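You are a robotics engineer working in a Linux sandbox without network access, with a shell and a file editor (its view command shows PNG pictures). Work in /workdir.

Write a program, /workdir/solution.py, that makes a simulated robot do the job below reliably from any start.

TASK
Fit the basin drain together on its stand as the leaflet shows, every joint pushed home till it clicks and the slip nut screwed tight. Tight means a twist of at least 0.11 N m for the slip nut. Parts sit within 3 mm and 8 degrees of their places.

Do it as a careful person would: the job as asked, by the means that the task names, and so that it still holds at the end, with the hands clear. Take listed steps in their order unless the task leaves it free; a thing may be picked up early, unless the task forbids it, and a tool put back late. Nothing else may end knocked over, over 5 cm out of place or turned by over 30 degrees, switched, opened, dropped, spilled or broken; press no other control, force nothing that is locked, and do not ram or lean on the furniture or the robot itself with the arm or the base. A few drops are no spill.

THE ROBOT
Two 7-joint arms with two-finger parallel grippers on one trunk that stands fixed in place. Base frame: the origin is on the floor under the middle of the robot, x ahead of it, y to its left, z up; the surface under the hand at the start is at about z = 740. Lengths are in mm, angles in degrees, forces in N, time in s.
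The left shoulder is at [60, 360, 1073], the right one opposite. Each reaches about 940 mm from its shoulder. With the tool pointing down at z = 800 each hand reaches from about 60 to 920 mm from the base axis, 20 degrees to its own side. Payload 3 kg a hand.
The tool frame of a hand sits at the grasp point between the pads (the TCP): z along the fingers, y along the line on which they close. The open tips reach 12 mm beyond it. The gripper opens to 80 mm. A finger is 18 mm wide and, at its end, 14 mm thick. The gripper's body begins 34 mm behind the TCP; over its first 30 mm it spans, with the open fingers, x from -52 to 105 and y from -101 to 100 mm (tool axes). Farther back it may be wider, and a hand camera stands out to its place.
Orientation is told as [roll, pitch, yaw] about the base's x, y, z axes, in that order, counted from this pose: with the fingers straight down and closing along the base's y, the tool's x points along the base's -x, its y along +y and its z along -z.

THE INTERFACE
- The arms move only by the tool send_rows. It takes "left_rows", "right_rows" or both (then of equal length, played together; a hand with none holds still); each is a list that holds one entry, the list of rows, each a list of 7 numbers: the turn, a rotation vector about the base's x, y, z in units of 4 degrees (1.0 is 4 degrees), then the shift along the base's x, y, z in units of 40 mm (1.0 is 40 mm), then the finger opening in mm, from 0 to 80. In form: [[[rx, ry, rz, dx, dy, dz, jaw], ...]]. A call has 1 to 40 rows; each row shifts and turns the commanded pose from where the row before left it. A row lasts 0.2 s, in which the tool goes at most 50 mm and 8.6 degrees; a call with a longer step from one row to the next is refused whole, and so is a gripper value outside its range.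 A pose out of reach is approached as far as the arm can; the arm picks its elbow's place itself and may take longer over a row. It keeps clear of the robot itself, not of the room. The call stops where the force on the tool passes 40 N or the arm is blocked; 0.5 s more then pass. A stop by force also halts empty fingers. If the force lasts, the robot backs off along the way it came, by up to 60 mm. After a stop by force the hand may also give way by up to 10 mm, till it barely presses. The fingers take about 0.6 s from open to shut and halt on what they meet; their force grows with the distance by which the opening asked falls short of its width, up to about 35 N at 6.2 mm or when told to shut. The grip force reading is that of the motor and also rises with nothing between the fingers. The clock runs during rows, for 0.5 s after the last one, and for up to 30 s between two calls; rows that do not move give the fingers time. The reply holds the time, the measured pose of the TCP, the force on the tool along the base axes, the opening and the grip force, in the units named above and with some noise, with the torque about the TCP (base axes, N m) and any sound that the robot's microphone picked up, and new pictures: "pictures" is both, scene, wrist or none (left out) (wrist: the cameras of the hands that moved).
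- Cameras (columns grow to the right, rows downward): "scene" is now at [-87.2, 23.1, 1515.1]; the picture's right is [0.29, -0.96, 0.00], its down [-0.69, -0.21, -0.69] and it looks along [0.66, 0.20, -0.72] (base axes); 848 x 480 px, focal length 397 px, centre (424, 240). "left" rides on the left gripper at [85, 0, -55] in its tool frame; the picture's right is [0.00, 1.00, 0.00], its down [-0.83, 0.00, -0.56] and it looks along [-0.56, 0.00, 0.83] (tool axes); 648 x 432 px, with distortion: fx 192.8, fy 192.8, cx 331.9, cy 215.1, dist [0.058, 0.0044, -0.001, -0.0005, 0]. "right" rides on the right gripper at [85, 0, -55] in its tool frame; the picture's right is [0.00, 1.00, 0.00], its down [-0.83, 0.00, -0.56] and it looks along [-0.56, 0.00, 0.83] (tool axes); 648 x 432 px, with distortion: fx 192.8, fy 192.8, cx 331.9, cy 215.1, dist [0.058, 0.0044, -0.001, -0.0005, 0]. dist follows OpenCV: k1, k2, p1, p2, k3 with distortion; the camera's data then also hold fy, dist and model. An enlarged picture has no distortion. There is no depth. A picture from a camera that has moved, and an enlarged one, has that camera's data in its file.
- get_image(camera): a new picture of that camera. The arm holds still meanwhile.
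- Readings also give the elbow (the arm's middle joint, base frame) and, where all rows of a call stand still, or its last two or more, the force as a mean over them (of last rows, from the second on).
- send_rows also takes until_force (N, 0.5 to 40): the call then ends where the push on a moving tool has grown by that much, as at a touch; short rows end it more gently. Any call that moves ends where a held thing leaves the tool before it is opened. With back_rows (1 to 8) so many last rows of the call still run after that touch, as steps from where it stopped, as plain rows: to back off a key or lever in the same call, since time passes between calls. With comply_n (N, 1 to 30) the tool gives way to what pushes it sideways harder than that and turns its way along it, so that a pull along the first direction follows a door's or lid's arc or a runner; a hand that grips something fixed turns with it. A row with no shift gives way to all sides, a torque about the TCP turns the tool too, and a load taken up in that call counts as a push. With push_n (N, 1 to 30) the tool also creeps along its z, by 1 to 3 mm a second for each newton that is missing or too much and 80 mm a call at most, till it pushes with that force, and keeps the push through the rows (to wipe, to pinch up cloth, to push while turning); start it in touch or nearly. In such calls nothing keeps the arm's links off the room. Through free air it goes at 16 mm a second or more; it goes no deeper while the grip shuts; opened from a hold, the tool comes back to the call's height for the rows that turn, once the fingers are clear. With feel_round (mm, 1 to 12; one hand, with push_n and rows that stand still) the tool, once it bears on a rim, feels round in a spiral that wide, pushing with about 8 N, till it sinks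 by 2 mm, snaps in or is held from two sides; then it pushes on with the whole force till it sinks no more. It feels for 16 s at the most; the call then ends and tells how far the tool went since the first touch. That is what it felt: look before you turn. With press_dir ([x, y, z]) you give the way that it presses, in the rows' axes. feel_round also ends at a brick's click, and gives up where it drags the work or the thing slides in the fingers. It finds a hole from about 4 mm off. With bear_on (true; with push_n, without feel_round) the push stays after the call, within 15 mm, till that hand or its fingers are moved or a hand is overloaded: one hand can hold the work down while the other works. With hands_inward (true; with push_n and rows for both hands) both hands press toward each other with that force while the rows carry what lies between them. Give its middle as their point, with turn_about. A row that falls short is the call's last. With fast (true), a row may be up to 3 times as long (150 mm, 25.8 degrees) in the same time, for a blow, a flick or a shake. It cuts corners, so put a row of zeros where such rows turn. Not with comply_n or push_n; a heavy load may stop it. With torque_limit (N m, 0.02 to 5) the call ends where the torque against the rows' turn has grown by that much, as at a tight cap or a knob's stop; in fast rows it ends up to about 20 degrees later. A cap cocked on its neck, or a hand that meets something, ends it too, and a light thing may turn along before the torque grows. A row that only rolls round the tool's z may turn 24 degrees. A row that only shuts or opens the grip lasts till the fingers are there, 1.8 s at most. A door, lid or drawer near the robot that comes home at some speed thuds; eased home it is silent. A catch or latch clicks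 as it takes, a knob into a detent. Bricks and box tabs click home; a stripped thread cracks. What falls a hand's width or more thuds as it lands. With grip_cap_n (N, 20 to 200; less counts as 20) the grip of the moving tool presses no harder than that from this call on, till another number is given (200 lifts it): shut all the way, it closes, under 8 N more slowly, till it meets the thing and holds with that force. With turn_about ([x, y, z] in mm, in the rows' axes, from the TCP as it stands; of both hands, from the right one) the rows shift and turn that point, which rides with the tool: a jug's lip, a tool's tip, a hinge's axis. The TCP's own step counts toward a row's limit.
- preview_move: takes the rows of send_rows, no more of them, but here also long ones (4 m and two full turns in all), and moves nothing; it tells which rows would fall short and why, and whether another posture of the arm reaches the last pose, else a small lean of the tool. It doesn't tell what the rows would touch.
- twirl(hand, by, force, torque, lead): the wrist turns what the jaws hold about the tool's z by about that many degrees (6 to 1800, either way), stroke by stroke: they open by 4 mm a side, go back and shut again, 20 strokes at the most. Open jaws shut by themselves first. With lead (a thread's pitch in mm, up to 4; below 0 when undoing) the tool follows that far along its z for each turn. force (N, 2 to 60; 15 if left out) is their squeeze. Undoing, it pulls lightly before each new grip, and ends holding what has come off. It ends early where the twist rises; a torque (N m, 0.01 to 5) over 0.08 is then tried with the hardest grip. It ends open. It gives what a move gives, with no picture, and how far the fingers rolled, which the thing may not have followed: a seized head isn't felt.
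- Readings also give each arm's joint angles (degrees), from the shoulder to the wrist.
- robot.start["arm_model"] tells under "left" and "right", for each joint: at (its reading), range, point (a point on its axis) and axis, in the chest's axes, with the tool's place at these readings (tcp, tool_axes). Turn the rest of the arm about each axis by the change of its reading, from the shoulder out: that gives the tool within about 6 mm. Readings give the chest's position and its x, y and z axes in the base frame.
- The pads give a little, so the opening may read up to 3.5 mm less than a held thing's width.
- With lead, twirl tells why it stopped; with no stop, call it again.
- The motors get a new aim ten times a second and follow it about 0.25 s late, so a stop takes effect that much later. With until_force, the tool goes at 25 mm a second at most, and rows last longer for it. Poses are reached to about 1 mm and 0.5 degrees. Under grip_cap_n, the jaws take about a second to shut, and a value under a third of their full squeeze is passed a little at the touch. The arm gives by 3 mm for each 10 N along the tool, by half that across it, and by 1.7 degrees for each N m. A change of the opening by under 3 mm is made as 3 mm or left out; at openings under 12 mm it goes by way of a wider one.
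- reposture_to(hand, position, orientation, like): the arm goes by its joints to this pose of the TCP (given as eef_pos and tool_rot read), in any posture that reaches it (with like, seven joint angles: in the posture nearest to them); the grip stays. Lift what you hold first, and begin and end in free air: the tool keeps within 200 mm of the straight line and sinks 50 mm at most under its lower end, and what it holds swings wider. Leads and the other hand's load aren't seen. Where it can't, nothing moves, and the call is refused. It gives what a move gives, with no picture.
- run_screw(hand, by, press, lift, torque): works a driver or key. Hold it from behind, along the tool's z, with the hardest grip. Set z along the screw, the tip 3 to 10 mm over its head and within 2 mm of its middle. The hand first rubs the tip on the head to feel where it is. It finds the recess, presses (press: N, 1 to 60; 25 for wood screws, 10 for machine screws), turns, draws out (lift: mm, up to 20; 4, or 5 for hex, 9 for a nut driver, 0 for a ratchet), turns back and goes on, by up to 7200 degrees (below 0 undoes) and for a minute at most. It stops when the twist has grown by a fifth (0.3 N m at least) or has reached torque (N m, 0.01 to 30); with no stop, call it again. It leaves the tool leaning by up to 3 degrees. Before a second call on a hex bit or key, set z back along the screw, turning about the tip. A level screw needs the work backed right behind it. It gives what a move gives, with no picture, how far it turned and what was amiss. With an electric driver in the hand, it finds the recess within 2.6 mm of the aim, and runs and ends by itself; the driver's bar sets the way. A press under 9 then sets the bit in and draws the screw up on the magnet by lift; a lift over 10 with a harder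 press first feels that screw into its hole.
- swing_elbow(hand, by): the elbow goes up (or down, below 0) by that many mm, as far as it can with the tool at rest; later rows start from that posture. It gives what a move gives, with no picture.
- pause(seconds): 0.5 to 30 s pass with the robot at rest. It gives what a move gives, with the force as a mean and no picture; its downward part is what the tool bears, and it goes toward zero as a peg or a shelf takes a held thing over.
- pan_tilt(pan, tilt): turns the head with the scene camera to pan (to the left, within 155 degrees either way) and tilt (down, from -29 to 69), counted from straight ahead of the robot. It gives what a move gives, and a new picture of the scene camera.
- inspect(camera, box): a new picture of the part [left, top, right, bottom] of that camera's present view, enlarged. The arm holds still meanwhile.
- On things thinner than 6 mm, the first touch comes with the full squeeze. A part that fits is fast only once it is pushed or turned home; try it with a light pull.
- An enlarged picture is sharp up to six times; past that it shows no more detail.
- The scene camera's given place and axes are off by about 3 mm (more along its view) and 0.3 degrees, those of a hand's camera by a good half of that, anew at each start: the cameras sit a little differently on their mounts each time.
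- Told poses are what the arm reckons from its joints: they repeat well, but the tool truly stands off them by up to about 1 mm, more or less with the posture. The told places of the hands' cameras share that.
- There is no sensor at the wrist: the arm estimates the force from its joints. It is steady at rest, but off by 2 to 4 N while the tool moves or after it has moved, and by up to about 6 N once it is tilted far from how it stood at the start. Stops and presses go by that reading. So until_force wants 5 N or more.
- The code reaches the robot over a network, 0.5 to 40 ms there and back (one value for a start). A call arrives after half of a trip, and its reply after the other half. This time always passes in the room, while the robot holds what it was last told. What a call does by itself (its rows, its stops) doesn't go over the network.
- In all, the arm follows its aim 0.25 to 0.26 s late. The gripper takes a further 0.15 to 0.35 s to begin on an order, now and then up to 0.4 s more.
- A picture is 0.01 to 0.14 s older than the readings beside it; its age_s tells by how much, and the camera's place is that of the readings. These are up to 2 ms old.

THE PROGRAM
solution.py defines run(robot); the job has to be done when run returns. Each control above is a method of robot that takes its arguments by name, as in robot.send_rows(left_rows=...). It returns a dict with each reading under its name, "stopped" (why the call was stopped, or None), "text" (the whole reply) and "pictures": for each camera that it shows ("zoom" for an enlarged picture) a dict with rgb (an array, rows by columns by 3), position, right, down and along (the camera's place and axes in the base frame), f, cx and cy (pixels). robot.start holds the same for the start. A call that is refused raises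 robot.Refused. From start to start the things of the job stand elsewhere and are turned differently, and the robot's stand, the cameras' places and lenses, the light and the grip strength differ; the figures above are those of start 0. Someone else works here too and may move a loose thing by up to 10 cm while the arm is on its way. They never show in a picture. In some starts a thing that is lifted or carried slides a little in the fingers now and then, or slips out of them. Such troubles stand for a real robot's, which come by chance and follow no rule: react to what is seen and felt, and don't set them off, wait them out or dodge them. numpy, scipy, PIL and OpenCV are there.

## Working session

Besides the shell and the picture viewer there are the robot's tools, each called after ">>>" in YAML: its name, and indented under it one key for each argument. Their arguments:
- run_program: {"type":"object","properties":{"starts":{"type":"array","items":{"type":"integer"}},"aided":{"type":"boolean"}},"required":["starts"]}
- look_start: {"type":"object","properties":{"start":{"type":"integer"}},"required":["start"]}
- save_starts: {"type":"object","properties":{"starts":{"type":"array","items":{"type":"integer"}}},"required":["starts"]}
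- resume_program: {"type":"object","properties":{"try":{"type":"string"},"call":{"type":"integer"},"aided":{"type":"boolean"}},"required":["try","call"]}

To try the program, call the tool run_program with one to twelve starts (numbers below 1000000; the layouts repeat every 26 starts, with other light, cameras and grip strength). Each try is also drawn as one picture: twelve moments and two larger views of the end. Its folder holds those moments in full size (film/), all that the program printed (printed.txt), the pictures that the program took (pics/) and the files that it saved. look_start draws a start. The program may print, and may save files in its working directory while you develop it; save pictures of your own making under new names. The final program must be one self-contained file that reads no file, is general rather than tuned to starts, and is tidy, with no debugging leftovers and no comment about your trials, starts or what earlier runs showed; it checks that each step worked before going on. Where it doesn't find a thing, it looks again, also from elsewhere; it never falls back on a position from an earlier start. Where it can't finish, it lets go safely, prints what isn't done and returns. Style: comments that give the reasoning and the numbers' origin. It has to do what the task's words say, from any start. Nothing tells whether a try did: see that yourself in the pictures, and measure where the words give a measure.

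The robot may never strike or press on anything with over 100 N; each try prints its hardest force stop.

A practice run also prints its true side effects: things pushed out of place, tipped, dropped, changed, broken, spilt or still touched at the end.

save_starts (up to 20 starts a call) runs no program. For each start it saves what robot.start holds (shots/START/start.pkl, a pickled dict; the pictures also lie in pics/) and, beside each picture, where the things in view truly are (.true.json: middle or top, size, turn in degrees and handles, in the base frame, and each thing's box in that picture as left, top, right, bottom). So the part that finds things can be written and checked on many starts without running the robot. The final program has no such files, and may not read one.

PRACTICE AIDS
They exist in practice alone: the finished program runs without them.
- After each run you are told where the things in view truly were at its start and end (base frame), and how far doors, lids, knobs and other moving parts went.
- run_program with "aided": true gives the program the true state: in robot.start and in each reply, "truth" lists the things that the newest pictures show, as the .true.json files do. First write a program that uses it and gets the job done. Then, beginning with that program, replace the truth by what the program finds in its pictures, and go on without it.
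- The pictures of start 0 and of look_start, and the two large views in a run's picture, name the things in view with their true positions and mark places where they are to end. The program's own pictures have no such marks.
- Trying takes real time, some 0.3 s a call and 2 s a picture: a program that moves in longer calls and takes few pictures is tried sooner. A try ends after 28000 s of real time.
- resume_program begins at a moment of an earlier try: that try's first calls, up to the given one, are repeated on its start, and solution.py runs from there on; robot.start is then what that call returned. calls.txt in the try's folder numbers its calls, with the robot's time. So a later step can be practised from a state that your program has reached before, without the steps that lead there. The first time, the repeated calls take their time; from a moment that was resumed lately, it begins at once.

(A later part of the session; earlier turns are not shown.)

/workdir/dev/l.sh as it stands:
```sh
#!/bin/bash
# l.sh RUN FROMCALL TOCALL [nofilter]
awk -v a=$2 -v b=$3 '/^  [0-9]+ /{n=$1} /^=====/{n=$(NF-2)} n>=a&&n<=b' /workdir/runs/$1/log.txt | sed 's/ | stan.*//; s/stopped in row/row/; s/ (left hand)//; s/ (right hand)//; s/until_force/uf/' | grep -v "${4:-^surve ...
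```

```bash
cd /workdir/dev; cat c_vision.py
```

```text
# ----------------------------------------------------------------------------------------- seeing

TONE_WEIGHTS = np.float32([0.5, 0.6, 0.8])  # brightness counts least at an edge, as shadows have edges too
FAINT = 0.06  # the wood's grain changes the tones by some 0.02 a pixel, the edges of parts by 0.1 and more


def ramp(x, zero, one):
    return np.clip((x - zero) / (one - zero), 0, 1)


class View:
    """One enlarged picture, or several from one place put side by side.  screen is what of the robot hides things."""

    def __init__(self, pictures, screen=Shape()):
        first = pictures[0]
        self.screen = screen
        self.eye, self.f = np.array(first['position'], float), float(first['f'])
        self.axes = np.array([first['right'], first['down'], first['along']], float)
        spans = np.array([(np.array([[0, 0], p['rgb'].shape[1::-1]]) - [p['cx'], p['cy']]) * self.f / p['f'] for p in pictures])
        low, high = spans[:, 0].min(0), spans[:, 1].max(0)
        self.centre, self.size = -low - 0.5, np.round(high - low).astype(int)  # cx and cy count from a pixel's corner
        rgb = np.zeros((*self.size[::-1], 3), np.float32)
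        for p, (corner, _) in zip(pictures, spans):
            k = self.f / p['f']
            warp = np.hstack([k * np.eye(2), (corner - low + (k - 1) / 2)[:, None]])
            tile = cv2.warpAffine(p['rgb'].astype(np.float32), warp, tuple(self.size), borderMode=cv2.BORDER_REPLICATE)
            left = max(0, int(corner[0] - low[0]))
            rgb[:, left:] = tile[:, left:]
        # Logarithms of brightness, red over green and green over blue: shade changes only the first.
        logs = np.log(cv2.GaussianBlur(rgb, (0, 0), 0.9) + 10)
        self.tones = np.dstack([logs.mean(2), logs[..., 0] - logs[..., 1], logs[..., 1] - logs[..., 2]])
        self.colours = {}

    def colour(self, name):
        """How surely each pixel has that colour.  All is told against the bench's wood, which takes out the cast."""
        if not self.colours:
            light, red, yellow = cv2.split(cv2.GaussianBlur(self.tones, (0, 0), 1.2))
            wood = (abs(red - 0.25) < 0.18) & (abs(yellow - 0.42) < 0.2)
            wood[0, 0] = True
            red, yellow = red - np.median(red[wood]), yellow - np.median(yellow[wood])
            share = wood.astype(np.float32) + 1e-3
            light = light - cv2.blur(light * share, (301, 301)) / cv2.blur(share, (301, 301))
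            grey = ramp(yellow, -0.07, -0.19)
            self.colours = {
                'grey': grey, 'white': grey * ramp(light, 0.0, 0.2), 'dark': ramp(light, -0.4, -0.8),
                'black': np.maximum(grey * ramp(light, 0.3, 0.0), ramp(light, -0.9, -1.3)),
                'chrome': ramp(yellow, -0.03, -0.14) * ramp(light, 0.4, 0.2),
                'orange': ramp(red, 0.25, 0.4) * ramp(yellow, 0.15, 0.35),
                'yellow': ramp(yellow, 0.2, 0.4) * ramp(red, 0.28, 0.15), 'blue': ramp(yellow, -0.5, -0.7),
                'green': ramp(red, -0.3, -0.5) * ramp(yellow, -0.3, -0.15)}
        return self.colours[name]

    def creases(self, p):
        """The edges, smeared by 2 mm at the point p, as the cosine and sine of twice their direction; up to 1 long."""
        blur = 2.2 / self.grain(p)
        dx, dy = (cv2.Sobel(self.tones, cv2.CV_32F, *order, scale=0.25) * TONE_WEIGHTS for order in ((1, 0), (0, 1)))
        xx, yy, xy = (dx * dx).sum(2), (dy * dy).sum(2), (dx * dy).sum(2)
        pairs = blur * cv2.GaussianBlur(np.dstack([xx - yy, 2 * xy]) / (xx + yy + FAINT ** 2)[..., None], (0, 0), blur)
        return self.blank(pairs / np.maximum(norm(pairs, axis=2, keepdims=True), 1), Shape())

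    def along_creases(self, creases, P, across, steps):
        """How well an outline runs along the creases, when shifted by each of the steps."""
        u, v = unit(self.pixels(P + across) - self.pixels(P)).T
        return (self.read(creases, P + steps[:, None]) * np.stack([u * u - v * v, 2 * u * v], 1)).sum(2).mean(1)

    def pixels(self, P):
        q = (P - self.eye) @ self.axes.T
        return self.centre + self.f * q[..., :2] / np.maximum(q[..., 2:], 1.0)

    def read(self, image, P):
        """The image at the points P (n x m x 3); zero outside it."""
        return cv2.remap(image, self.pixels(P).astype(np.float32), None, cv2.INTER_LINEAR)

    def grain(self, p):
        """The mm that one pixel spans at the point p."""
        return norm(p - self.eye) / self.f

    def blank(self, image, shape, colour=None):
        """A copy of the image with zeros on the robot and on the shape's cylinders.

        Its boxes are only backdrop; but a pale colour can't be told against the tall one, the leaflet.
        """
        image, hulls = image.astype(np.float32), shape.hulls()
        tall = [hull for hull in hulls[len(shape.rods):] if colour in ('white', 'chrome') and np.ptp(hull[:, 2]) > 100]
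        for hull in hulls[:len(shape.rods)] + tall + self.screen.hulls():
            if ((hull - self.eye) @ self.axes[2]).min() > 5:
                cv2.fillConvexPoly(image, cv2.convexHull(np.round(self.pixels(hull)).astype(np.int32)), 0.0)
        return image

    def outline(self, shape, others):
        """What this view shows of the shape's outline."""
        P, across = shape.outline(self.eye)
        uv = self.pixels(P)
        seen = ((uv > 5) & (uv < self.size - 6)).all(1) & ~(others + self.screen).hides(P, self.eye)
        return P[seen], across[seen]

    def in_sight(self, shape, others):
        """The share of the shape's outline that this view shows."""
        return len(self.outline(shape, others)[0]) / len(shape.outline(self.eye)[0])

    def shares(self, P):
        """What each outline point counts for: they lie 4 mm apart, but those of a rim that is seen edge on fall together."""
        uv = self.pixels(P) * self.grain(P.mean(0))
        return 1 / np.exp(-cdist(uv, uv, 'sqeuclidean') / 4.5).sum(1)

    def edges(self, P, across, blur):
        """For each outline point, how far across it the picture has an edge (within about blur mm), and how surely."""
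        step = self.grain(P.mean(0))
        s = step * np.arange(-(n := int(2.5 * blur / step) + 7), n + 1)
        line = P[:, None] + s[:, None] * across[:, None]
        along = 1.5 * step * np.cross(across, unit(P - self.eye))[:, None]
        tones = sum(self.read(self.tones, line + k * along) for k in (-1, 0, 1)) / 3
        slope = norm((tones[:, 2:] - tones[:, :-2]) * TONE_WEIGHTS, axis=2)
        slope = cv2.morphologyEx(slope, cv2.MORPH_TOPHAT, np.ones((1, 9), np.uint8))  # shadows and highlights have wider edges
        before, peak, after = slope[:, :-2], slope[:, 1:-1], slope[:, 2:]
        where = s[2:-2] + step * np.clip(0.5 * (after - before) / np.maximum(2 * peak - before - after, 1e-6), -0.5, 0.5)
        weight = (peak > before) * (peak >= after) * peak ** 2 / (peak ** 2 + (FAINT / 1.5) ** 2)
        weight = weight * np.exp(-0.5 * (where / blur) ** 2)
        return (weight * where).sum(1) / (weight.sum(1) + 1e-9), weight.max(1)


def settle(view, shape, T, play, others, reach, axes=np.eye(3), pivot=None):
    """Moves the shape from the pose T till its outline lies on the picture's edges, which may be reach mm off.

    play: how far it may well be off T, along and about the axes.  Gives the pose and the share of
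    the outline that found an edge.
    """
    pivot = T[:3, 3] if pivot is None else pivot
    stiff, x, found = 1 / np.array(play, float) ** 2, np.zeros(6), T
    fine = max(0.6, 1.1 * view.grain(pivot))
    for blur in [*np.geomspace(max(reach / 2, fine), fine, 9), fine, fine, fine]:
        P, across = view.outline(shape.at(found), others)
        if len(P) < 25:
            return T, 0.0
        (off, sure), shares = view.edges(P, across, blur), view.shares(P)
        J = np.hstack([across @ axes, np.radians(np.cross(P - pivot - axes @ x[:3], across) @ axes)])
        # Each point counts as if good to 1.5 blurs, as neighbours share their errors.
        weighted = J.T * sure * shares / (1.5 * blur) ** 2
        x += np.linalg.solve(weighted @ J + np.diag(stiff), 1.3 * weighted @ off - stiff * x)
        found = moved(turn(axes @ x[3:], 1, pivot) @ T, axes @ x[:3])
    return found, float(np.average(sure, weights=shares))


def probes(view, face, P, across):
    """Points that lie 4 mm inside (+1) and outside (-1) the silhouette in the face's outline, and those signs."""
    pairs = np.stack([P - 4 * across, P + 4 * across])
    inside = face.hides(2 * pairs.reshape(-1, 3) - view.eye, view.eye).reshape(2, -1)
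    rim = inside[0] != inside[1]
    return pairs[:, rim].reshape(-1, 3), np.where(inside[:, rim].ravel(), 1.0, -1.0)


def tint(view, part):
    """+1 where the picture has the part's colours, -1 where not.  Pipes are black with a coloured band."""
    colour = view.colour(part.colour)
    if part.colour in ('yellow', 'blue', 'green'):
        colour = np.maximum(colour, view.colour('black'))
    return 2 * colour - 1


def merit(view, part, T, others, edges):
    """How well the part at T explains the picture, up to about 1: by its edges and by the colours along its silhouette.

    Up to 40 % of it may be hidden without loss.
    """
    face = part.face.at(T)
    P, signs = probes(view, face, *face.outline(view.eye))
    if not len(P):
        return 0.0
    # Colours count where nothing else shows, both inside and outside.
    shown = view.read(view.blank(np.ones(view.size[::-1]), others, part.colour), P.reshape(2, -1, 3)).min(0)
    agrees = (view.read(tint(view, part), P.reshape(2, -1, 3)) * signs.reshape(2, -1)).mean(0)
    worth = (edges * min(view.in_sight(face, others) / 0.6, 1) + shown @ agrees / max(shown.sum(), 0.6 * len(shown))) / 2
    if part.colour == 'chrome' and abs(T[2, 2]) > 0.9:  # where it stands, its foot fades into the wood, but its mouth is dark
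        mouth = T[:3, 3] + np.mgrid[-7:8:7, -7:8:7, 55:56].reshape(3, -1).T
        worth *= 1 + 0.5 * view.read(view.blank(view.colour('dark'), others), mouth[None]).mean()
    return float(worth)


# A thing on the bench keeps its height and stays level, but for the errors of the camera's place.
ON_BENCH = (15, 15, 0.5, 0.2, 0.2, 15)
LEANING = (15, 15, 10, 10, 10, 15)


def confirm(view, part, T, others, reach=6.0):
    """The part's pose near T, and its merit."""
    def fit(play, reach, doubt):
        found, edges = settle(view, part.shape, T, play, others, reach, pivot=place(T, part.middle[None])[0])
        if (others.distance(place(found, part.skin)) < -5).mean() > 0.2:  # it can't be inside something else
            return found, 0.0
        return found, merit(view, part, found, others, edges) - doubt

    fits = [fit(ON_BENCH, reach, 0.0)]
    if part.holds and others.distance(place(T, part.skin)).min() < 3:  # a part that fell may lean on what it touches
        fits.append(fit(LEANING, 12.0, 0.05))
    return max(fits, key=lambda found: found[1])


def search(view, part, others, area, expected=None):
    """Looks for the part lying any way with its middle in the area (x, y, x, y); gives its best pose and merit.

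    It is favoured to lie as expected, since the tee looks much the same upside down.
    """
    grid = np.mgrid[area[0]:area[2]:5.0, area[1]:area[3]:5.0, 0:1].reshape(3, -1).T
    centre = grid.mean(0) + (BENCH_Z + 25) * EZ
    if part.holds:  # where the stand's board is, it would lie on that
        grid[:, 2] = 20 * (others.distance(grid + (BENCH_Z + 10) * EZ) < 0)
    colour, agrees = (view.blank(image, others, part.colour) for image in (view.colour(part.colour), tint(view, part)))
    creases = view.creases(centre)

    def favour(T):
        return 0.1 if expected is not None and norm(gap(part.nearest(T, expected), expected)[1]) < 20 else 0.0

    def rough_merits(T, steps):
        """For the part at T shifted by each of the steps; some 80 points of its outline do for that."""
        face = part.face.at(T)
        P, across = face.outline(view.eye)
        P, across = P[::1 + len(P) // 90], across[::1 + len(P) // 90]
        Q, signs = probes(view, face, P, across)
        colours = view.read(agrees, Q + steps[:, None]) @ signs / len(Q) if len(Q) else 0.0
        return (view.along_creases(creases, P, across, steps) + colours) / 2

    patch = np.mgrid[-20:21:10.0, -20:21:10.0, 0:1].reshape(3, -1).T
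    guesses = []
    for lies in part.lies(float(np.clip(900 / part.size, 4, 15))):  # no point moves by over 16 mm in a step
        if part is PARTS['leaflet']:  # it faces the robot
            lies = lies[lies[:, 0, 0] > 0.6]
        spots = grid
        if len(grid) > 500 and part.colour != 'chrome':  # only where its colour shows; but chrome mirrors the wood
            spots = grid[view.read(colour, (grid + place(lies[0], part.middle[None]))[None] + patch[:, None]).mean(0) > 0.12]
        # The outline changes slowly with the place, so one serves for a tile a quarter of the distance wide.
        tiles = np.floor(spots[:, :2] / (norm(centre - view.eye) / 4)) @ [1, 1000]
        for tile in np.unique(tiles):
            here = spots[tiles == tile]
            for T in lies:
                scores = rough_merits(moved(T, here.mean(0)), here - here.mean(0))
                guesses.append((scores.max() + favour(T), moved(T, here[scores.argmax()])))
    guesses.sort(key=lambda guess: -guess[0])
    likely = [T for score, T in guesses[:10] if score > 0.6 * guesses[0][0] > 0] + ([] if expected is None else [expected])
    if part.face is FLANGE:
        likely = [board_heading(view, part, T, others) for T in likely]
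    fits = [confirm(view, part, T, others) for T in likely]
    return max(fits, key=lambda found: found[1] + favour(found[0]), default=(None, 0.0))


def board_heading(view, stand, T, others):
    """The stand at T, turned about its flange till the board's edges fit.  The board has the bench's colour."""
    T = settle(view, stand.face, T, ON_BENCH, others, 6.0)[0]

    def support(turned):
        P, across = view.outline(stand.shape.at(turned), others)
        return view.edges(P, across, 2.5)[1].sum() if len(P) else 0.0

    return max((T @ turn(EZ, a) for a in np.arange(0, 360, 1.5)), key=support)


def wall_line(view, others):
    """The y of the studs on the left, which begin 20 mm beyond the bench's edge; no grain runs that way."""
    def support(y):
        P = np.array([[x, y, BENCH_Z] for x in np.arange(600, 1050, 5.0)])
        return view.edges(P, np.tile(EY, (len(P), 1)), 2.5)[1][~others.hides(P, view.eye)].sum()

    return max(np.arange(560, 950, 2.0), key=support) + 20
```

View /workdir/dev/m.png

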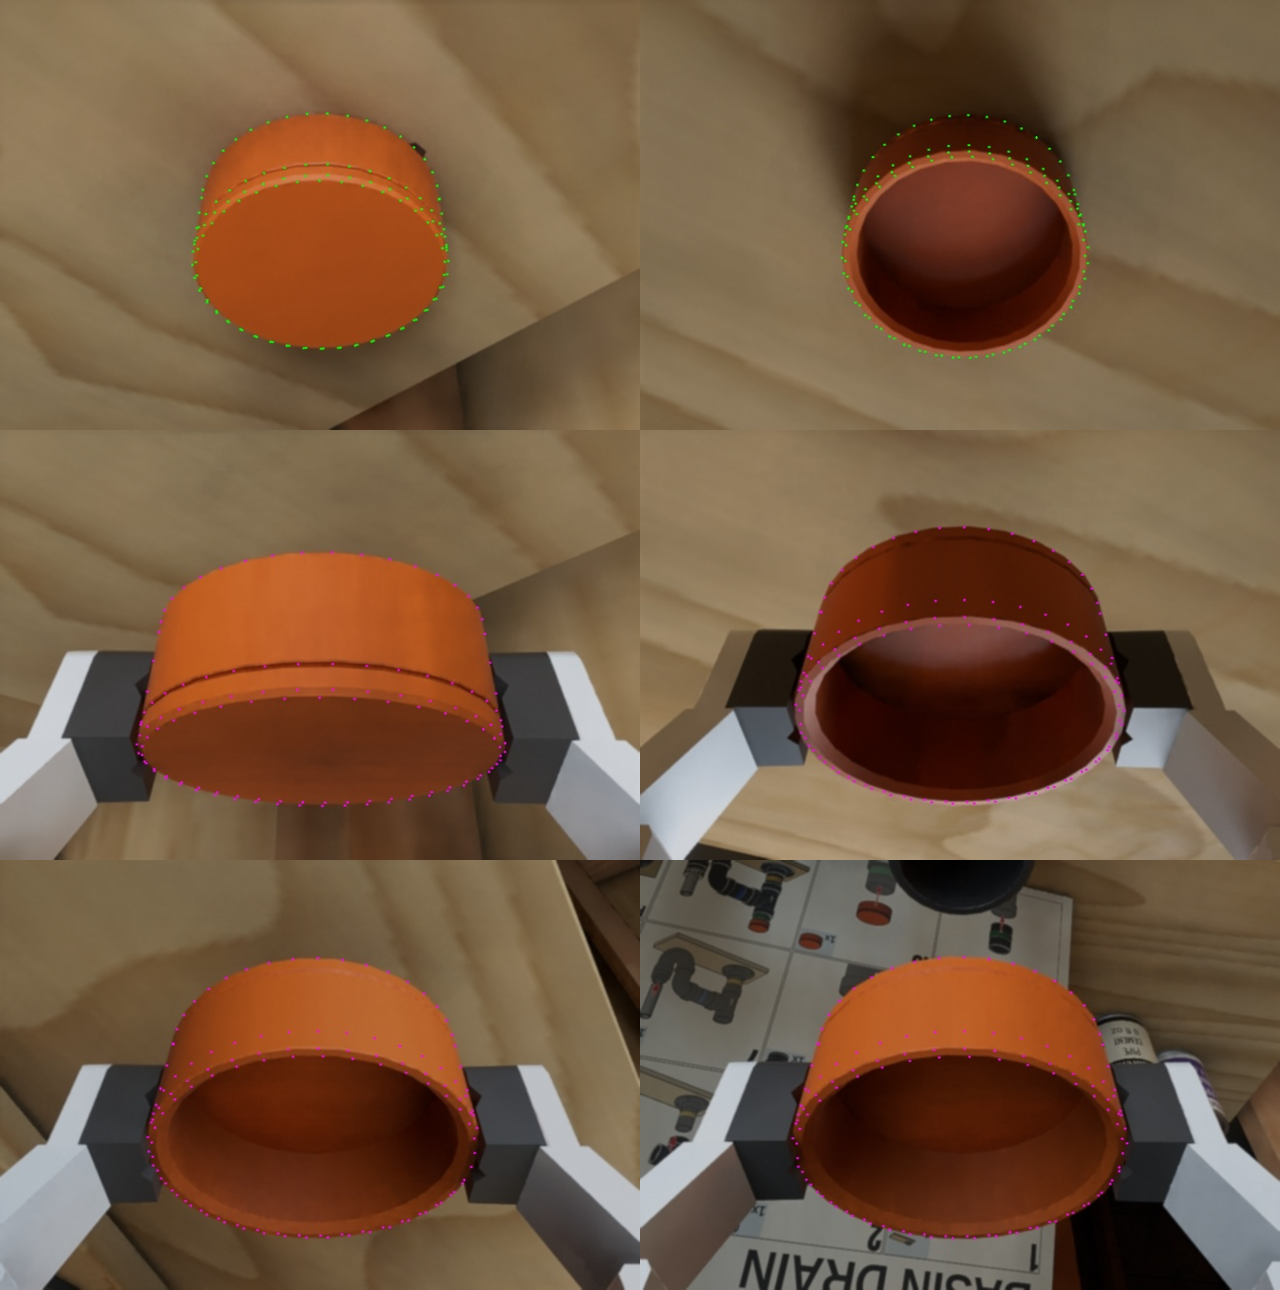

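```bash
cd /workdir/dev; cat f_dev.py; cat off.py; cat x8.py
```

```text
# ============ development wrapper
import pickle, time, traceback, base64
np.set_printoptions(precision=1,suppress=True,linewidth=250)
TN={'stand':'drain stand','medium pipe':'medium drain pipe','tee':'sanitary tee','long pipe':'long drain pipe','trap':'drain trap','adapter':'trap adapter','tailpiece':'chrome tailpiece','slip nut':'slip nut','short pipe':'short drain pipe','cap':'test cap'}
class D: truths={}; f=None; n=0; truth={}; name=''; job=None; k=0; view=None; im=None
def log(*a): print(*a,file=D.f,flush=True)
def tr(*names): return ' | '.join('%s %s y%s t%s'%(n[:4],[int(c) for c in D.truth[TN[n]]['centre']],D.truth[TN[n]]['yaw'],D.truth[TN[n]]['tilt']) for n in names if TN.get(n) in D.truth)
class Spy:
    def __init__(s,r): s.r=r; s.start=r.start; s.Refused=r.Refused
    def __getattr__(s,c):
        def f(**k):
            D.n+=1
            try: r=getattr(s.r,c)(**k)
            except s.r.Refused as e: D.n-=1; log('REFUSED',c,k,e); raise
            for t in r.get('truth') or []: D.truth[t['name']]=t
            if c=='inspect': D.truths[D.n]=dict(D.truth)
            if c in('send_rows','reposture_to','twirl'):
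                h=k.get('hand') or ('left' if 'left_rows' in k else 'right')
                o={a:np.round(b,2).tolist() for a,b in k.items() if a not in('hand','left_rows','right_rows','pictures','position','orientation','like','press_dir','turn_about')}
                known=('t:','left_','right_','chest','head','left joints','right joints','stops so far','truth')
                extra=[l.replace('the force on the tool changed by as much as was asked','FORCE').split('; the commanded')[0] for l in r['text'].split('\n') if l and not l.startswith(known)]
                dq=' dq%.0f'%np.abs(np.array(k['like'])-r[h+'_joint angles']).max() if 'like' in k else ''
                log('  %d %s %s t%.0f'%(D.n,c[:4],h[0],r['t']),o or '',np.array(r[h+'_eef_pos']),np.array(r[h+'_tool_rot']),'F',np.array(r[h+'_ft_force']),'w%.1f'%r[h+'_grip_width']+dq,extra or '',tr(D.name,'stand') if o or extra else '')
            return r
        return f
def rgb_of(v):
    l,a,b=cv2.split(v.tones); g=l-(a-b)/3
    return np.clip(np.exp(np.dstack([g-b,g,g+a]))-10,0,255).astype(np.uint8).copy()
def flush():
    if D.view is not None: cv2.imwrite('v%03d.jpg'%D.k,D.im)
    D.view=None
def mark(v,shape,others=Shape(),col=(0,255,0)):
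    if v is not D.view:
        flush(); D.view=v; D.im=rgb_of(v); D.k=D.n
    for u in v.pixels(v.outline(shape,others)[0]): cv2.circle(D.im,tuple(int(x) for x in np.round(u*16)),10,col,-1,cv2.LINE_AA,4)
def wrap(cls,name,after):
    old=getattr(cls,name) if isinstance(cls,type) else cls[name]
    def new(*a,**k):
        t=time.process_time(); r=old(*a,**k); after(r,time.process_time()-t,*a,**k); return r
    if isinstance(cls,type): setattr(cls,name,new)
    else: cls[name]=new
def pname(part): return next((n for n,p in PARTS.items() if p is part),'stand')
def err(n,T):
    c=place(T,(np.array([102.5,0,23.5]) if n=='stand' else PARTS[n].middle)[None])[0]
    return '%s err%s'%(c,c-D.truth[TN[n]]['centre'] if TN.get(n) in D.truth else '')
def a_search(r,t,view,part,others,area,expected=None):
    log('search',pname(part),'v%03d m%.2f'%(D.n,r[1]),'' if r[0] is None else err(pname(part),r[0]),'%.1fs'%t)
    mark(view,part.shape.at(r[0] if r[0] is not None else np.eye(4)),others)
D.fits=[]
def a_settle(r,t,view,shape,T,play,others,*a,**k):
    if play is not ON_BENCH and play is not LEANING:
        n=next((n for n,p in PARTS.items() if p.shape is shape),'stand'); d,w=gap(T,r[0])
        if play[0]==9: return
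        if play[1]==2 and play[2]!=6: D.fits.append((view,r)); return
        log('settle',n,'v%03d e%.2f'%(D.n,r[1]),'moved',d,w,err(n,r[0]),'yaw%.1f'%heading(r[0][:3,0])); mark(view,shape.at(r[0]),others,(0,255,0) if n=='stand' else (0,255,255))
_hold=Workplace.see_hold
def see_hold(self):
    was=self.load.hold; D.fits=[]
    try: return _hold(self)
    finally:
        if self.load and D.fits:
            log('hold',self.load.name,'v%03d'%D.n,'%.2f best %.2f n%d'%(D.fits[-1][1][1],max(r[1] for v,r in D.fits),len(D.fits)),'moved',*gap(was,self.load.hold),err(self.load.name,self.carried())); mark(D.fits[0][0],self.load.part.shape.at(self.carried()),Shape(),(255,0,255))
Workplace.see_hold=see_hold
def snapshot(self):
    l=self.load
    return dict(n=D.n,at=dict(self.at),fitted=dict(self.fitted),rough=set(self.rough),mounts=self.mounts,offsets=dict(self.offsets),load=l and (l.hand,l.name,l.hold,l.width),now={k:v for k,v in self.now.items() if k.startswith(('left','right'))},truth=dict(D.truth))
D.records=[]
def a_look(r,t,self,hand,P,margin):
    import sys; D.records.append({**snapshot(self),'kind':sys._getframe(2).f_code.co_name,'hand':hand})
wrap(Body,'look',a_look)
def a_dip(home,t,self,seat,way):
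    hand=self.load.hand; D.records.append({**snapshot(self),'kind':'dip','hand':hand,'home':home}); d=gap(home,self.tool(hand))[0]; log('dip',self.load.name,'off',d-way*(d@way),'short %.1f'%(-d@way))
wrap(Job,'feel_in',a_dip)
wrap(Job,'attach',lambda r,t,self,name,seat: self.load and seat is not None and D.records.append({**snapshot(self),'kind':'seated','hand':self.load.hand}))
def a_plan(r,t,arms,rooms,name,T,*a):
    log('plan',name,None if r is None else (r[0],'hold',grasps_of(name).poses[r[1]][:3,3],'z',(T@grasps_of(name).poses[r[1]])[:3,2],'q',r[2].round(),None if r[3] is None else r[3][0][:3,3]),'%.1fs'%t)
G=globals(); wrap(G,'search',a_search); wrap(G,'settle',a_settle); wrap(G,'plan_pick',a_plan)
_persist=Job.persist
def persist(self,step,tries=8):
    name=getattr(step,'args',['tighten' if getattr(step,'__name__','')=='tighten' else 'end'])[0]
    if D.skip and name!=D.skip: return None
    D.skip=None
    D.name={'tighten':'slip nut'}.get(name,name); D.job=self; log('=====',name,'call',D.n,'cpu %.0f'%time.process_time())
    st={k:v for k,v in self.__dict__.items() if k not in('robot','now','parts','arms')}
    st['lenses']={k:{**v,'rgb':v['rgb'].shape} for k,v in st['lenses'].items()}
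    if self.load is None: pickle.dump((st,D.model,name),open('state_%d.pkl'%D.n,'wb'))
    return _persist(self,step,min(tries,G.get('TRIES',8)))
Job.persist=persist; D.skip=None; D.troubles=[]
def t_init(self,*a):
    Exception.__init__(self,*a); log('TROUBLE',D.n,*a); D.troubles.append('%d %s'%(D.n,a[0]))
Trouble.__init__=t_init
def a_strokes(r,t,*a): log('strokes',None if r is None else (r[0],r[2],r[1][:3,2],r[3].round()),'%.1fs'%t)
wrap(G,'plan_strokes',a_strokes)
wrap(G,'plan_drag',lambda r,t,*a: log('drag',r and (r[0],r[2],r[3].round()),'%.1fs'%t))
wrap(Body,'see_fingers',lambda r,t,self,hand: log('fingers',hand,self.offsets.get(hand)))
wrap(Job,'see_nut',lambda r,t,*a: log('nut down %.1f'%r))
def a_confirm(r,t,view,part,T,others,reach=6.0):
    if reach==9.0: D.conf.append('%s %.2f'%(pname(part)[:3],r[1]))
D.conf=[]; wrap(G,'confirm',a_confirm)
def a_survey(r,t,self): log('survey',' '.join(D.conf),'bias',self.bias,'wall %.0f'%self.wall); D.conf=[]
wrap(Workplace,'survey',a_survey)
_run=run; _init=Job.__init__
def run(robot):
    D.f=open('log.txt','w'); spy=Spy(robot)
    for t in robot.start.get('truth') or []: D.truth[t['name']]=t
    if 'STATE' in G:
        st,D.model,D.skip=pickle.loads(base64.b64decode(STATE)); D.n=CALL
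        st['lenses']={k:{**v,'rgb':np.zeros(v['rgb'],np.uint8)} for k,v in st['lenses'].items()}
        spy.start={**robot.start,'arm_model':D.model,'pictures':st['lenses']}
        def init(self,r):
            _init(self,r); self.__dict__.update(st)
            self.parts['stand']=make_stand(sum((PARTS[n].shape.at(T) for n,T in self.fitted.items()), Shape()))
        Job.__init__=init
    else: D.model=robot.start['arm_model']
    try: _run(spy)
    except Exception: log(traceback.format_exc()); print(traceback.format_exc()[-400:])
    pickle.dump(D.records,open('records.pkl','wb')); pickle.dump(D.truths,open('truths.pkl','wb')); flush(); log('cpu %.0f'%time.process_time()); print('; '.join(D.troubles)[:200])
from t_kin import *
def job_at(run,n=None):
    """the job as at a state file, on the kinematic fake; with the poses of the last record"""
    d='/workdir/runs/'+run; fs=sorted(glob.glob(d+'/state_*.pkl'),key=lambda f:int(f.split('_')[-1][:-4]))
    f=[f for f in fs if n is None or int(f.split('_')[-1][:-4])<=n][-1]
    st,model,name=pickle.load(open(f,'rb')); s0,_=layout(0); r=Fake({**s0,'arm_model':model}); j=KJob(r)
    for h in HANDS: j.park(h)
    j.__dict__.update({k:v for k,v in st.items() if k not in('lenses','jaws')}); j.parts['stand']=make_stand(j.assembly())
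    if run<'033': j.at['leaflet']=moved(j.at['leaflet'],[15,4,740-j.at['leaflet'][2,3]])
    return j

# injection: each part is let go once at its joint, before the click
_feel=Job.feel_in; DONE={'medium pipe','tee','long pipe'}
def feel_in(self,seat,way):
    home=_feel(self,seat,way); n=self.load.name; hand=self.load.hand
    if n not in DONE and self.clicks<1:
        DONE.add(n); self.set_jaws(hand,self.width(hand)+16)
        raise Trouble('INJECTED '+n)
    return home
Job.feel_in=feel_in
wrap(Workplace,'seek',lambda r,t,self,view,name,*a,**k: name==self.offered and log('seek',name,'m%.2f'%r[1],'' if r[0] is None else err(name,r[0])))
wrap(Job,'take_off',lambda r,t,self,name: log('took off',name))
```

```bash
cd /workdir/dev; cat t_part.py; cat rec.py; cat lib.py; ls /workdir/runs | wc -l; ls /workdir/runs/049_start176/pics | head -5; nproc
```

```text
from cases import *
cases=pickle.load(open('cases.pkl','rb'))
def load(c):
    p=pic(c['d'],c['n']); cam=pose(np.array([p['right'],p['down'],p['along']]).T,p['position']); tool=cam@inv(c['mount'])
    v=View([p],hand_shape(c['w']+1).at(tool)); parts=dict(PARTS); parts['stand']=make_stand(sum((PARTS[n].shape.at(T) for n,T in c['fitted'].items()),Shape()))
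    others=sum((parts[n].shape.at(T) for n,T in c['at'].items() if n!=c['name']),Shape())
    f=c['d']+'/truths.pkl'; tr=pickle.load(open(f,'rb'))[c['n']].get(TN[c['name']]) if os.path.exists(f) else None
    return v,others,tr
if __name__=='__main__':
  ims=[]
  for i,c in enumerate(cases):
    if sys.argv[1:] and str(i) not in sys.argv[1:]: continue
    v,others,tr=load(c); part=PARTS[c['name']]; was=c['at'][c['name']]
    if tr is None or norm(centre(c['name'],was)-tr['centre'])>20: continue
    x,y,_=centre(c['name'],was); t0=time.time()
    T,m=search(v,part,others,(x-25,y-25,x+26,y+26)); t1=time.time()
    T2,m2=confirm(v,part,was,others,10.0)
    e=lambda T: 99 if T is None else norm(centre(c['name'],T)-tr['centre'])
    if sys.argv[1:] or m<0.55 or e(T)>3 or e(T2)>3: print(i,c['d'][-7:],c['n'],c['name'],'prior %.0f search m%.2f e%.1f %.1fs | confirm m%.2f e%.1f'%(e(was),m,e(T),t1-t0,m2,e(T2)))
    if sys.argv[1:]:
        im=rgb_of(v); draw(v,im,part.shape.at(T2),others)
        if T is not None: draw(v,im,part.shape.at(T),others,(255,0,255))
        ti=cv2.cvtColor(((v.blank(tint(v,part),others)+1)*127).astype(np.uint8),cv2.COLOR_GRAY2BGR)
        cv2.imwrite('/tmp/c%d.png'%i,im); cv2.imwrite('/tmp/c%dt.png'%i,ti)
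from lib import *
import json
from PIL import Image
exec(open('/workdir/dev/e_job.py').read())
_idx={}
def pic(d,n):
    if d not in _idx:
        _idx[d]=dict(zip([int(l.split()[0]) for l in open(d+'/calls.txt') if 'inspect' in l],sorted(glob.glob(d+'/pics/*_zoom.json'),key=lambda f:int(f.split('/')[-1].split('_')[0]))))
    f=_idx[d][n]; p=json.load(open(f)); p['rgb']=np.array(Image.open(f[:-4]+'png').convert('RGB')); return p
class RJob(Job):
    """a job frozen at a record"""
    def __init__(s,d,r):
        s.d,s.r=d,r; s.now=r['now']; s.at=dict(r['at']); s.rough=set(r['rough']); s.mounts=r['mounts']; s.parts=dict(PARTS); s.fitted=dict(r['fitted']); s.bias=np.zeros(3); s.wall=730; s.lost=set(); s.offsets=r.get("offsets",{}); s.slack=0
        s.parts['stand']=make_stand(s.assembly()); s.load=r['load'] and Load(*r['load']); s.v=None
    def look(s,hand,P,margin):
        if s.v is None: s.v=View([pic(s.d,s.r['n'])],hand_shape(s.width(hand)+1).at(s.tool(hand)))
        return s.v
def records(pat):
    for d in sorted(glob.glob('/workdir/runs/'+pat)):
        if os.path.exists(d+'/records.pkl'):
            for r in pickle.load(open(d+'/records.pkl','rb')): yield d,r
def holds(pat):
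    """see_hold records, each with the hold as picked"""
    first=None
    for d,r in records(pat):
        if r['load'] is None: first=None
        elif r['kind']=='see_hold':
            if first is None or first[0]!=(d,r['load'][1]): first=((d,r['load'][1]),r['load'][2],r['n'])
            yield d,r,first[1],first[2]==r['n']
import pickle,time,glob,sys,os
exec(''.join(open('/workdir/dev/'+f).read() for f in ['a_geom.py','b_arm.py',os.environ.get('VIS','c_vision.py'),'d_plan.py'] if os.path.exists('/workdir/dev/'+f)))
np.set_printoptions(precision=2,suppress=True,linewidth=200)
TN={'stand':'drain stand','medium pipe':'medium drain pipe','tee':'sanitary tee','long pipe':'long drain pipe','trap':'drain trap','adapter':'trap adapter','tailpiece':'chrome tailpiece','slip nut':'slip nut','short pipe':'short drain pipe','cap':'test cap','leaflet':'leaflet'}
def centre(n,T): return place(T,(np.array([102.5,0,23.5]) if n=='stand' else PARTS[n].middle)[None])[0]
def rgb_of(v):
    l,a,b=cv2.split(v.tones); g=l-(a-b)/3
    return np.clip(np.exp(np.dstack([g-b,g,g+a]))-10,0,255).astype(np.uint8).copy()
def draw(v,im,shape,others=Shape(),col=(0,255,0)):
    P,_=v.outline(shape,others)
    for u in v.pixels(P): cv2.circle(im,tuple(int(x) for x in np.round(u*16)),10,col,-1,cv2.LINE_AA,4)
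154
000_left.json
000_left.png
000_right.json
000_right.png
000_scene.json
2
```

```bash
cd /workdir/dev; W=180 ./l.sh 049_start170 300 400 | cut -c1-180
```

```text
 300 send r t481 [769.8 97.9 891.3] [-74.8 -0.1 77.6] F [ 0.9 -1.6 1.2] w55.0 
 301 send r t482 [769.7 98.1 891.2] [-74.9 -0.1 77.6] F [ 1.2 -1.4 1.4] w55.0 
 302 send r t483 [768.5 98.9 890.4] [-74.5 0.3 77.1] F [ 1.4 -0.2 1.6] w55.0 
 303 send r t485 {'uf': 6} [769. 103.6 890.1] [-74.1 0.5 76.7] F [-0.8 -1.4 0.4] w55.0 ['row 10: FORCE'] trap [761, 40, 838] y-158.0 t89
 304 send r t486 [771. 97.8 891. ] [-74.2 -0.2 77.1] F [-1.1 1.3 -1. ] w55.0 
 305 send r t487 [771.4 97.3 891.5] [-74.8 0.1 77.6] F [-0.4 -0.4 -2.7] w55.0 
 306 send r t488 [770.9 97.2 891.1] [-74.8 -0.1 77. ] F [-1.1 -1. -3.5] w55.0 
 307 send r t490 {'uf': 6} [771.9 102.5 891.5] [-74.8 0.1 77.2] F [ 0. -1.2 -3.3] w55.0 ['row 9: FORCE'] trap [765, 39, 839] y-144.0 t90
 308 send r t491 {'uf': 20} [767.1 82.2 891.1] [-74.5 0.4 77.3] F [ 0.1 -0.6 -2.9] w55.0 trap [760, 19, 839] y-144.0 t89
hold trap v309 0.80 best 0.80 n12 moved [-0.1 0. 0.5] [-0. 0.4 -0.2] [761. 18.8 839.9] err[ 1. -0.2 0.9]
 310 send r t493 [769. 97. 890.3] [-74.9 0.3 77.7] F [-0.6 -1.1 -1.5] w55.0 
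 311 send r t494 [769.7 98.1 890.2] [-74.6 0.5 77.8] F [ 0.2 -1.7 -0.3] w55.0 
 312 send r t495 [769.4 98. 890.3] [-74.9 0.4 77.4] F [ 0.3 -2.5 1.2] w55.0 
 313 send r t497 {'uf': 6} [770. 103.6 890.1] [-74.7 0.4 77.3] F [-0.6 -1.1 -0.5] w55.0 ['row 10: FORCE'] trap [763, 40, 838] y-129.0 t89
 314 send r t498 [770.1 99.5 892.3] [-74. -1.3 77.7] F [-2.6 2. 2.8] w55.0 
 315 send r t499 [770.9 98.3 890.9] [-74.5 -0.2 77.7] F [-3.1 2.8 3. ] w55.0 
 316 send r t500 [770.4 98.4 890.8] [-74.7 -0.2 77.7] F [-3.6 3.9 3.6] w55.0 
 317 send r t502 {'uf': 6} [772.2 101.3 888.9] [-74.8 1. 77. ] F [-3.3 -1.8 -1. ] w55.0 ['row 10: FORCE'] trap [764, 37, 838] y-116.0 t89
 318 send r t503 [769.4 98.2 891.2] [-75.1 -0.7 77.9] F [-0.8 -1.5 -2.7] w55.0 
 319 send r t504 [768.6 98.1 891.8] [-74.6 -0.2 77.9] F [-0.6 -1.7 -3.7] w55.0 
 320 send r t511 {'uf': 6} [774.3 119. 891.9] [-74.4 -0.1 77.5] F [-2.8 -3.9 -3.2] w55.0 ['row 31: FORCE'] trap [761, 35, 839] y-167.0 t90
dip trap off [-0.2 0. 1. ] short 2.3
 321 send r t512 [774.3 119.1 892.1] [-74.4 -0.1 77.5] F [-1.1 -1.8 -1.3] w70.8 
TROUBLE 321 INJECTED trap
 322 send r t514 [727. 129.2 905.7] [-74.4 -0.1 77.6] F [-1. -1.4 -1.7] w70.8 
 323 send l t515 [810.9 252.3 930.4] [ 0.2 -29.6 -57.8] F [-1.4 2.2 -0.6] w71.0 
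 324 send l t517 [791.7 282. 990.2] [ 0.1 -29.9 -58.1] F [-0.8 1.2 -0.3] w71.0 
search trap v331 m0.49 [827.2 60.2 789.5] err[ 60.2 4.2 -48.5] 3.6s
settle trap v331 e0.66 moved [-0.1 -0.4 -2.6] [ 0.3 -0.2 -0.5] [768.6 57.3 836.3] err[ 1.6 1.3 -1.7] yaw-102.9
settle trap v331 e0.66 moved [ 0.9 7.3 -2. ] [ 0.4 -0.3 -0.4] [768. 57.3 836.9] err[ 1. 1.3 -1.1] yaw-102.8
settle trap v331 e0.15 moved [0.4 0.3 1.7] [ 1.5 0.7 -0.6] [764.8 43.5 839.5] err[ -2.2 -12.5 1.5] yaw-103.0
seek trap m0.79 [768. 57.3 836.9] err[ 1. 1.3 -1.1]
 332 send r t531 [ 450. -329.6 1150.1] [-0.2 0. 0.1] F [-0.8 -0.6 -0.2] w76.8 
 333 send l t532 [ 450.5 479.9 1170. ] [0. 0. 0.1] F [-1. 1.2 0.2] w76.1 
settle stand v336 e0.68 moved [ 0.4 -2. -0.4] [-0.2 -0.1 -0.3] [789.6 149.7 763.5] err[ 1.6 -2.3 0.5] yaw-102.7
settle stand v336 e0.68 moved [ 0.4 -2. -0.4] [-0.2 -0.1 -0.3] [789.6 149.7 763.5] err[ 1.6 -2.3 0.5] yaw-102.7
 337 send l t537 [ 811.1 251.3 1002. ] [-0.4 0.3 47.2] F [-1.2 0.1 -0.1] w76.1 
 338 send l t541 {'uf': 14} [811.6 250.7 929.5] [-0.3 0.3 47.3] F [0.4 1.7 0.6] w76.1 trap [767, 56, 838] y137.0 t90
 339 send l t542 [812.5 250.1 931.8] [ 0.1 -0.1 47.3] F [0.1 1.7 0. ] w76.1 
 340 send l t542 [811.7 250.6 929.8] [-0.4 -0.1 47.3] F [ 0.5 0.7 -0.1] w76.1 
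 341 send l t544 [811.6 251.1 929.6] [-0.4 -0.2 47.2] F [ 0.1 2.8 -0.6] w57.1 
search trap v344 m0.71 [768.4 57.1 837.7] err[ 1.4 1.1 -0.3] 1.7s
settle trap v344 e0.72 moved [-0.1 0.1 -0.5] [0.9 0.3 0.4] [768.3 56.7 838.2] err[1.3 0.7 0.2] yaw-102.4
settle trap v344 e0.70 moved [ 1.5 7.2 -0.1] [1.3 0.1 0.3] [768.2 56.4 838.1] err[1.2 0.4 0.1] yaw-102.5
settle trap v344 e0.38 moved [ 1.6 3.1 -3.9] [ 2. 1.3 -0.3] [764.8 45.3 833.7] err[ -2.2 -10.7 -4.3] yaw-103.0
seek trap m0.73 [768.3 56.7 838.2] err[1.3 0.7 0.2]
 345 send r t551 [765. 79.9 955.9] [ -8.7 -30.2 81.8] F [-2.3 -0.7 0.3] w76.8 
 346 send r t554 {'uf': 14} [778.9 114. 895.8] [ -8.1 -30.6 82. ] F [-1.9 -1.3 0.6] w76.8 trap [767, 56, 838] y140.0 t90
 347 send r t555 [781. 113.2 896.7] [ -8.1 -30.1 81.6] F [-2. -1.3 0.5] w76.8 
 348 send r t556 [779.8 113.4 896.6] [ -8.6 -30.7 81.8] F [-2.2 -1.1 0.2] w76.8 
 349 send r t558 [779.8 113.7 896.3] [ -8.7 -30.6 81.9] F [-2.7 -1.3 0.3] w56.2 
 350 send r t559 [773.2 77.4 909. ] [ -9.9 -31.4 82.6] F [ 1.2 6.4 15.8] w55.7 ['heard: pop'] trap [763, 33, 840] y88.0 t103
TROUBLE 350 a joint came apart
 351 send l t560 [811.8 250.5 930. ] [-0.6 0. 47.1] F [ 0.3 0.6 -0.1] w73.0 
 352 send l t563 [ 810.3 251.9 1002.1] [-0.3 0.3 47.2] F [-0.6 0.1 -2.9] w73.0 
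TROUBLE 360 the right arm met something on its way
TROUBLE 362 no place to put the trap down
TROUBLE 364 no place to put the trap down
TROUBLE 366 no place to put the trap down
===== end call 366 cpu 80
TROUBLE 368 no place to put the trap down
TROUBLE 370 no place to put the trap down
cpu 80
```

```bash
cd /workdir/dev; awk '/^  [0-9]+ /{n=$1} n>=341&&n<=372' /workdir/runs/049_start170/log.txt | cut -c1-260; sed -n 345,372p /workdir/runs/049_start170/calls.txt | cut -c1-200; ls /workdir/runs/049_start170/film; python3 -c "
from PIL import Image
Image.open('/workdir/runs/049_start170/film.png').crop((0,600,1280,1000)).save('m.png')"
```

```text
  341 send l t544  [811.6 251.1 929.6] [-0.4 -0.2 47.2] F [ 0.1  2.8 -0.6] w57.1  
  342 repo r t546  [ 661.2 -140.2 1117.7] [  4.3 -15.6  42.4] F [-1.6 -0.2 -0.3] w76.8 dq1  
  343 repo r t548  [760.7  73.6 968. ] [ -8.7 -30.2  81.3] F [-1.9 -1.1  0.4] w76.8 dq2  
search trap v344 m0.71 [768.4  57.1 837.7] err[ 1.4  1.1 -0.3] 1.7s
settle trap v344 e0.72 moved [-0.1  0.1 -0.5] [0.9 0.3 0.4] [768.3  56.7 838.2] err[1.3 0.7 0.2] yaw-102.4
settle trap v344 e0.70 moved [ 1.5  7.2 -0.1] [1.3 0.1 0.3] [768.2  56.4 838.1] err[1.2 0.4 0.1] yaw-102.5
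settle trap v344 e0.38 moved [ 1.6  3.1 -3.9] [ 2.   1.3 -0.3] [764.8  45.3 833.7] err[ -2.2 -10.7  -4.3] yaw-103.0
seek trap m0.73 [768.3  56.7 838.2] err[1.3 0.7 0.2]
  345 send r t551  [765.   79.9 955.9] [ -8.7 -30.2  81.8] F [-2.3 -0.7  0.3] w76.8  
  346 send r t554 {'until_force': 14} [778.9 114.  895.8] [ -8.1 -30.6  82. ] F [-1.9 -1.3  0.6] w76.8  trap [767, 56, 838] y140.0 t90 | stan [789, 152, 763] y-103.0 t0
  347 send r t555  [781.  113.2 896.7] [ -8.1 -30.1  81.6] F [-2.  -1.3  0.5] w76.8  
  348 send r t556  [779.8 113.4 896.6] [ -8.6 -30.7  81.8] F [-2.2 -1.1  0.2] w76.8  
  349 send r t558  [779.8 113.7 896.3] [ -8.7 -30.6  81.9] F [-2.7 -1.3  0.3] w56.2  
  350 send r t559  [773.2  77.4 909. ] [ -9.9 -31.4  82.6] F [ 1.2  6.4 15.8] w55.7 ['heard: pop'] trap [763, 33, 840] y88.0 t103 | stan [787, 147, 763] y-104.0 t0
TROUBLE 350 a joint came apart
  351 send l t560  [811.8 250.5 930. ] [-0.6  0.  47.1] F [ 0.3  0.6 -0.1] w73.0  
  352 send l t563  [ 810.3  251.9 1002.1] [-0.3  0.3 47.2] F [-0.6  0.1 -2.9] w73.0  
  353 repo l t565  [ 665.1  408.1 1142.8] [-0.6  0.2 23.6] F [0.7 0.6 1.2] w73.0 dq1  
  354 repo l t567  [ 449.1  479.9 1170.2] [-0.2 -0.2  0.2] F [-0.2  0.7 -1. ] w73.0 dq1  
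  355 repo r t568  [775.4  22.5 918.3] [ -3.1 -27.1  66.2] F [ 4.3  0.9 12.8] w55.7 dq2  
  356 repo r t569  [768.  -33.3 916. ] [  3.3 -20.   49. ] F [ 2.2 -0.8 11.8] w55.2 dq1  
  357 repo r t571  [752.9 -89.9 906.6] [  5.5 -11.9  33.1] F [-2.3  0.  -1.9] w55.2 dq0  
  358 repo r t572  [ 736.5 -150.2  906.9] [ 4.1 -5.  17. ] F [-1.6 -0.4 -1.6] w55.2 dq0  
  359 repo r t573  [ 713.3 -212.6  910.3] [0.2 0.2 0.2] F [-1.1 -0.5 -1.7] w55.2 dq0  
  360 repo r t574  [ 730.1 -211.9  888.7] [ 1.  -0.9 -0.1] F [-1.6 -1.   1.3] w55.2 dq2 ['stopped (right hand): the force on the tool passed its limit at 53 N (the readings are from after the stop)'] trap [713, -196, 818] y27.0 t125 | stan [787, 147, 763] y-10
TROUBLE 360 the right arm met something on its way
survey sta 0.62 bias [2.9 1.6 0. ] wall 726
TROUBLE 362 no place to put the trap down
survey sta 0.61 bias [2.9 1.6 0. ] wall 726
TROUBLE 364 no place to put the trap down
survey sta 0.61 bias [2.9 1.6 0. ] wall 726
TROUBLE 366 no place to put the trap down
===== end call 366 cpu 80
survey sta 0.61 bias [2.9 1.6 0. ] wall 726
TROUBLE 368 no place to put the trap down
survey sta 0.61 bias [2.9 1.6 0. ] wall 726
TROUBLE 370 no place to put the trap down
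cpu 80
345 550.9 s send_rows
346 554.4 s send_rows
347 555.2 s send_rows
348 556.1 s send_rows
349 557.8 s send_rows
350 559.3 s send_rows
351 560.5 s send_rows
352 563.0 s send_rows
353 565.0 s reposture_to
354 566.7 s reposture_to
355 567.9 s reposture_to
356 569.0 s reposture_to
357 570.9 s reposture_to
358 572.1 s reposture_to
359 573.2 s reposture_to
360 574.3 s reposture_to
361 574.4 s inspect
362 574.4 s inspect
363 574.7 s inspect
364 574.8 s inspect
365 575.0 s inspect
366 575.1 s inspect
367 575.4 s inspect
368 575.4 s inspect
369 575.7 s inspect
370 575.7 s inspect
00_0s.png
01_36s.png
02_61s.png
03_94s.png
04_118s.png
05_149s.png
06_190s.png
07_237s.png
08_296s.png
09_390s.png
10_482s.png
11_576s.png
```

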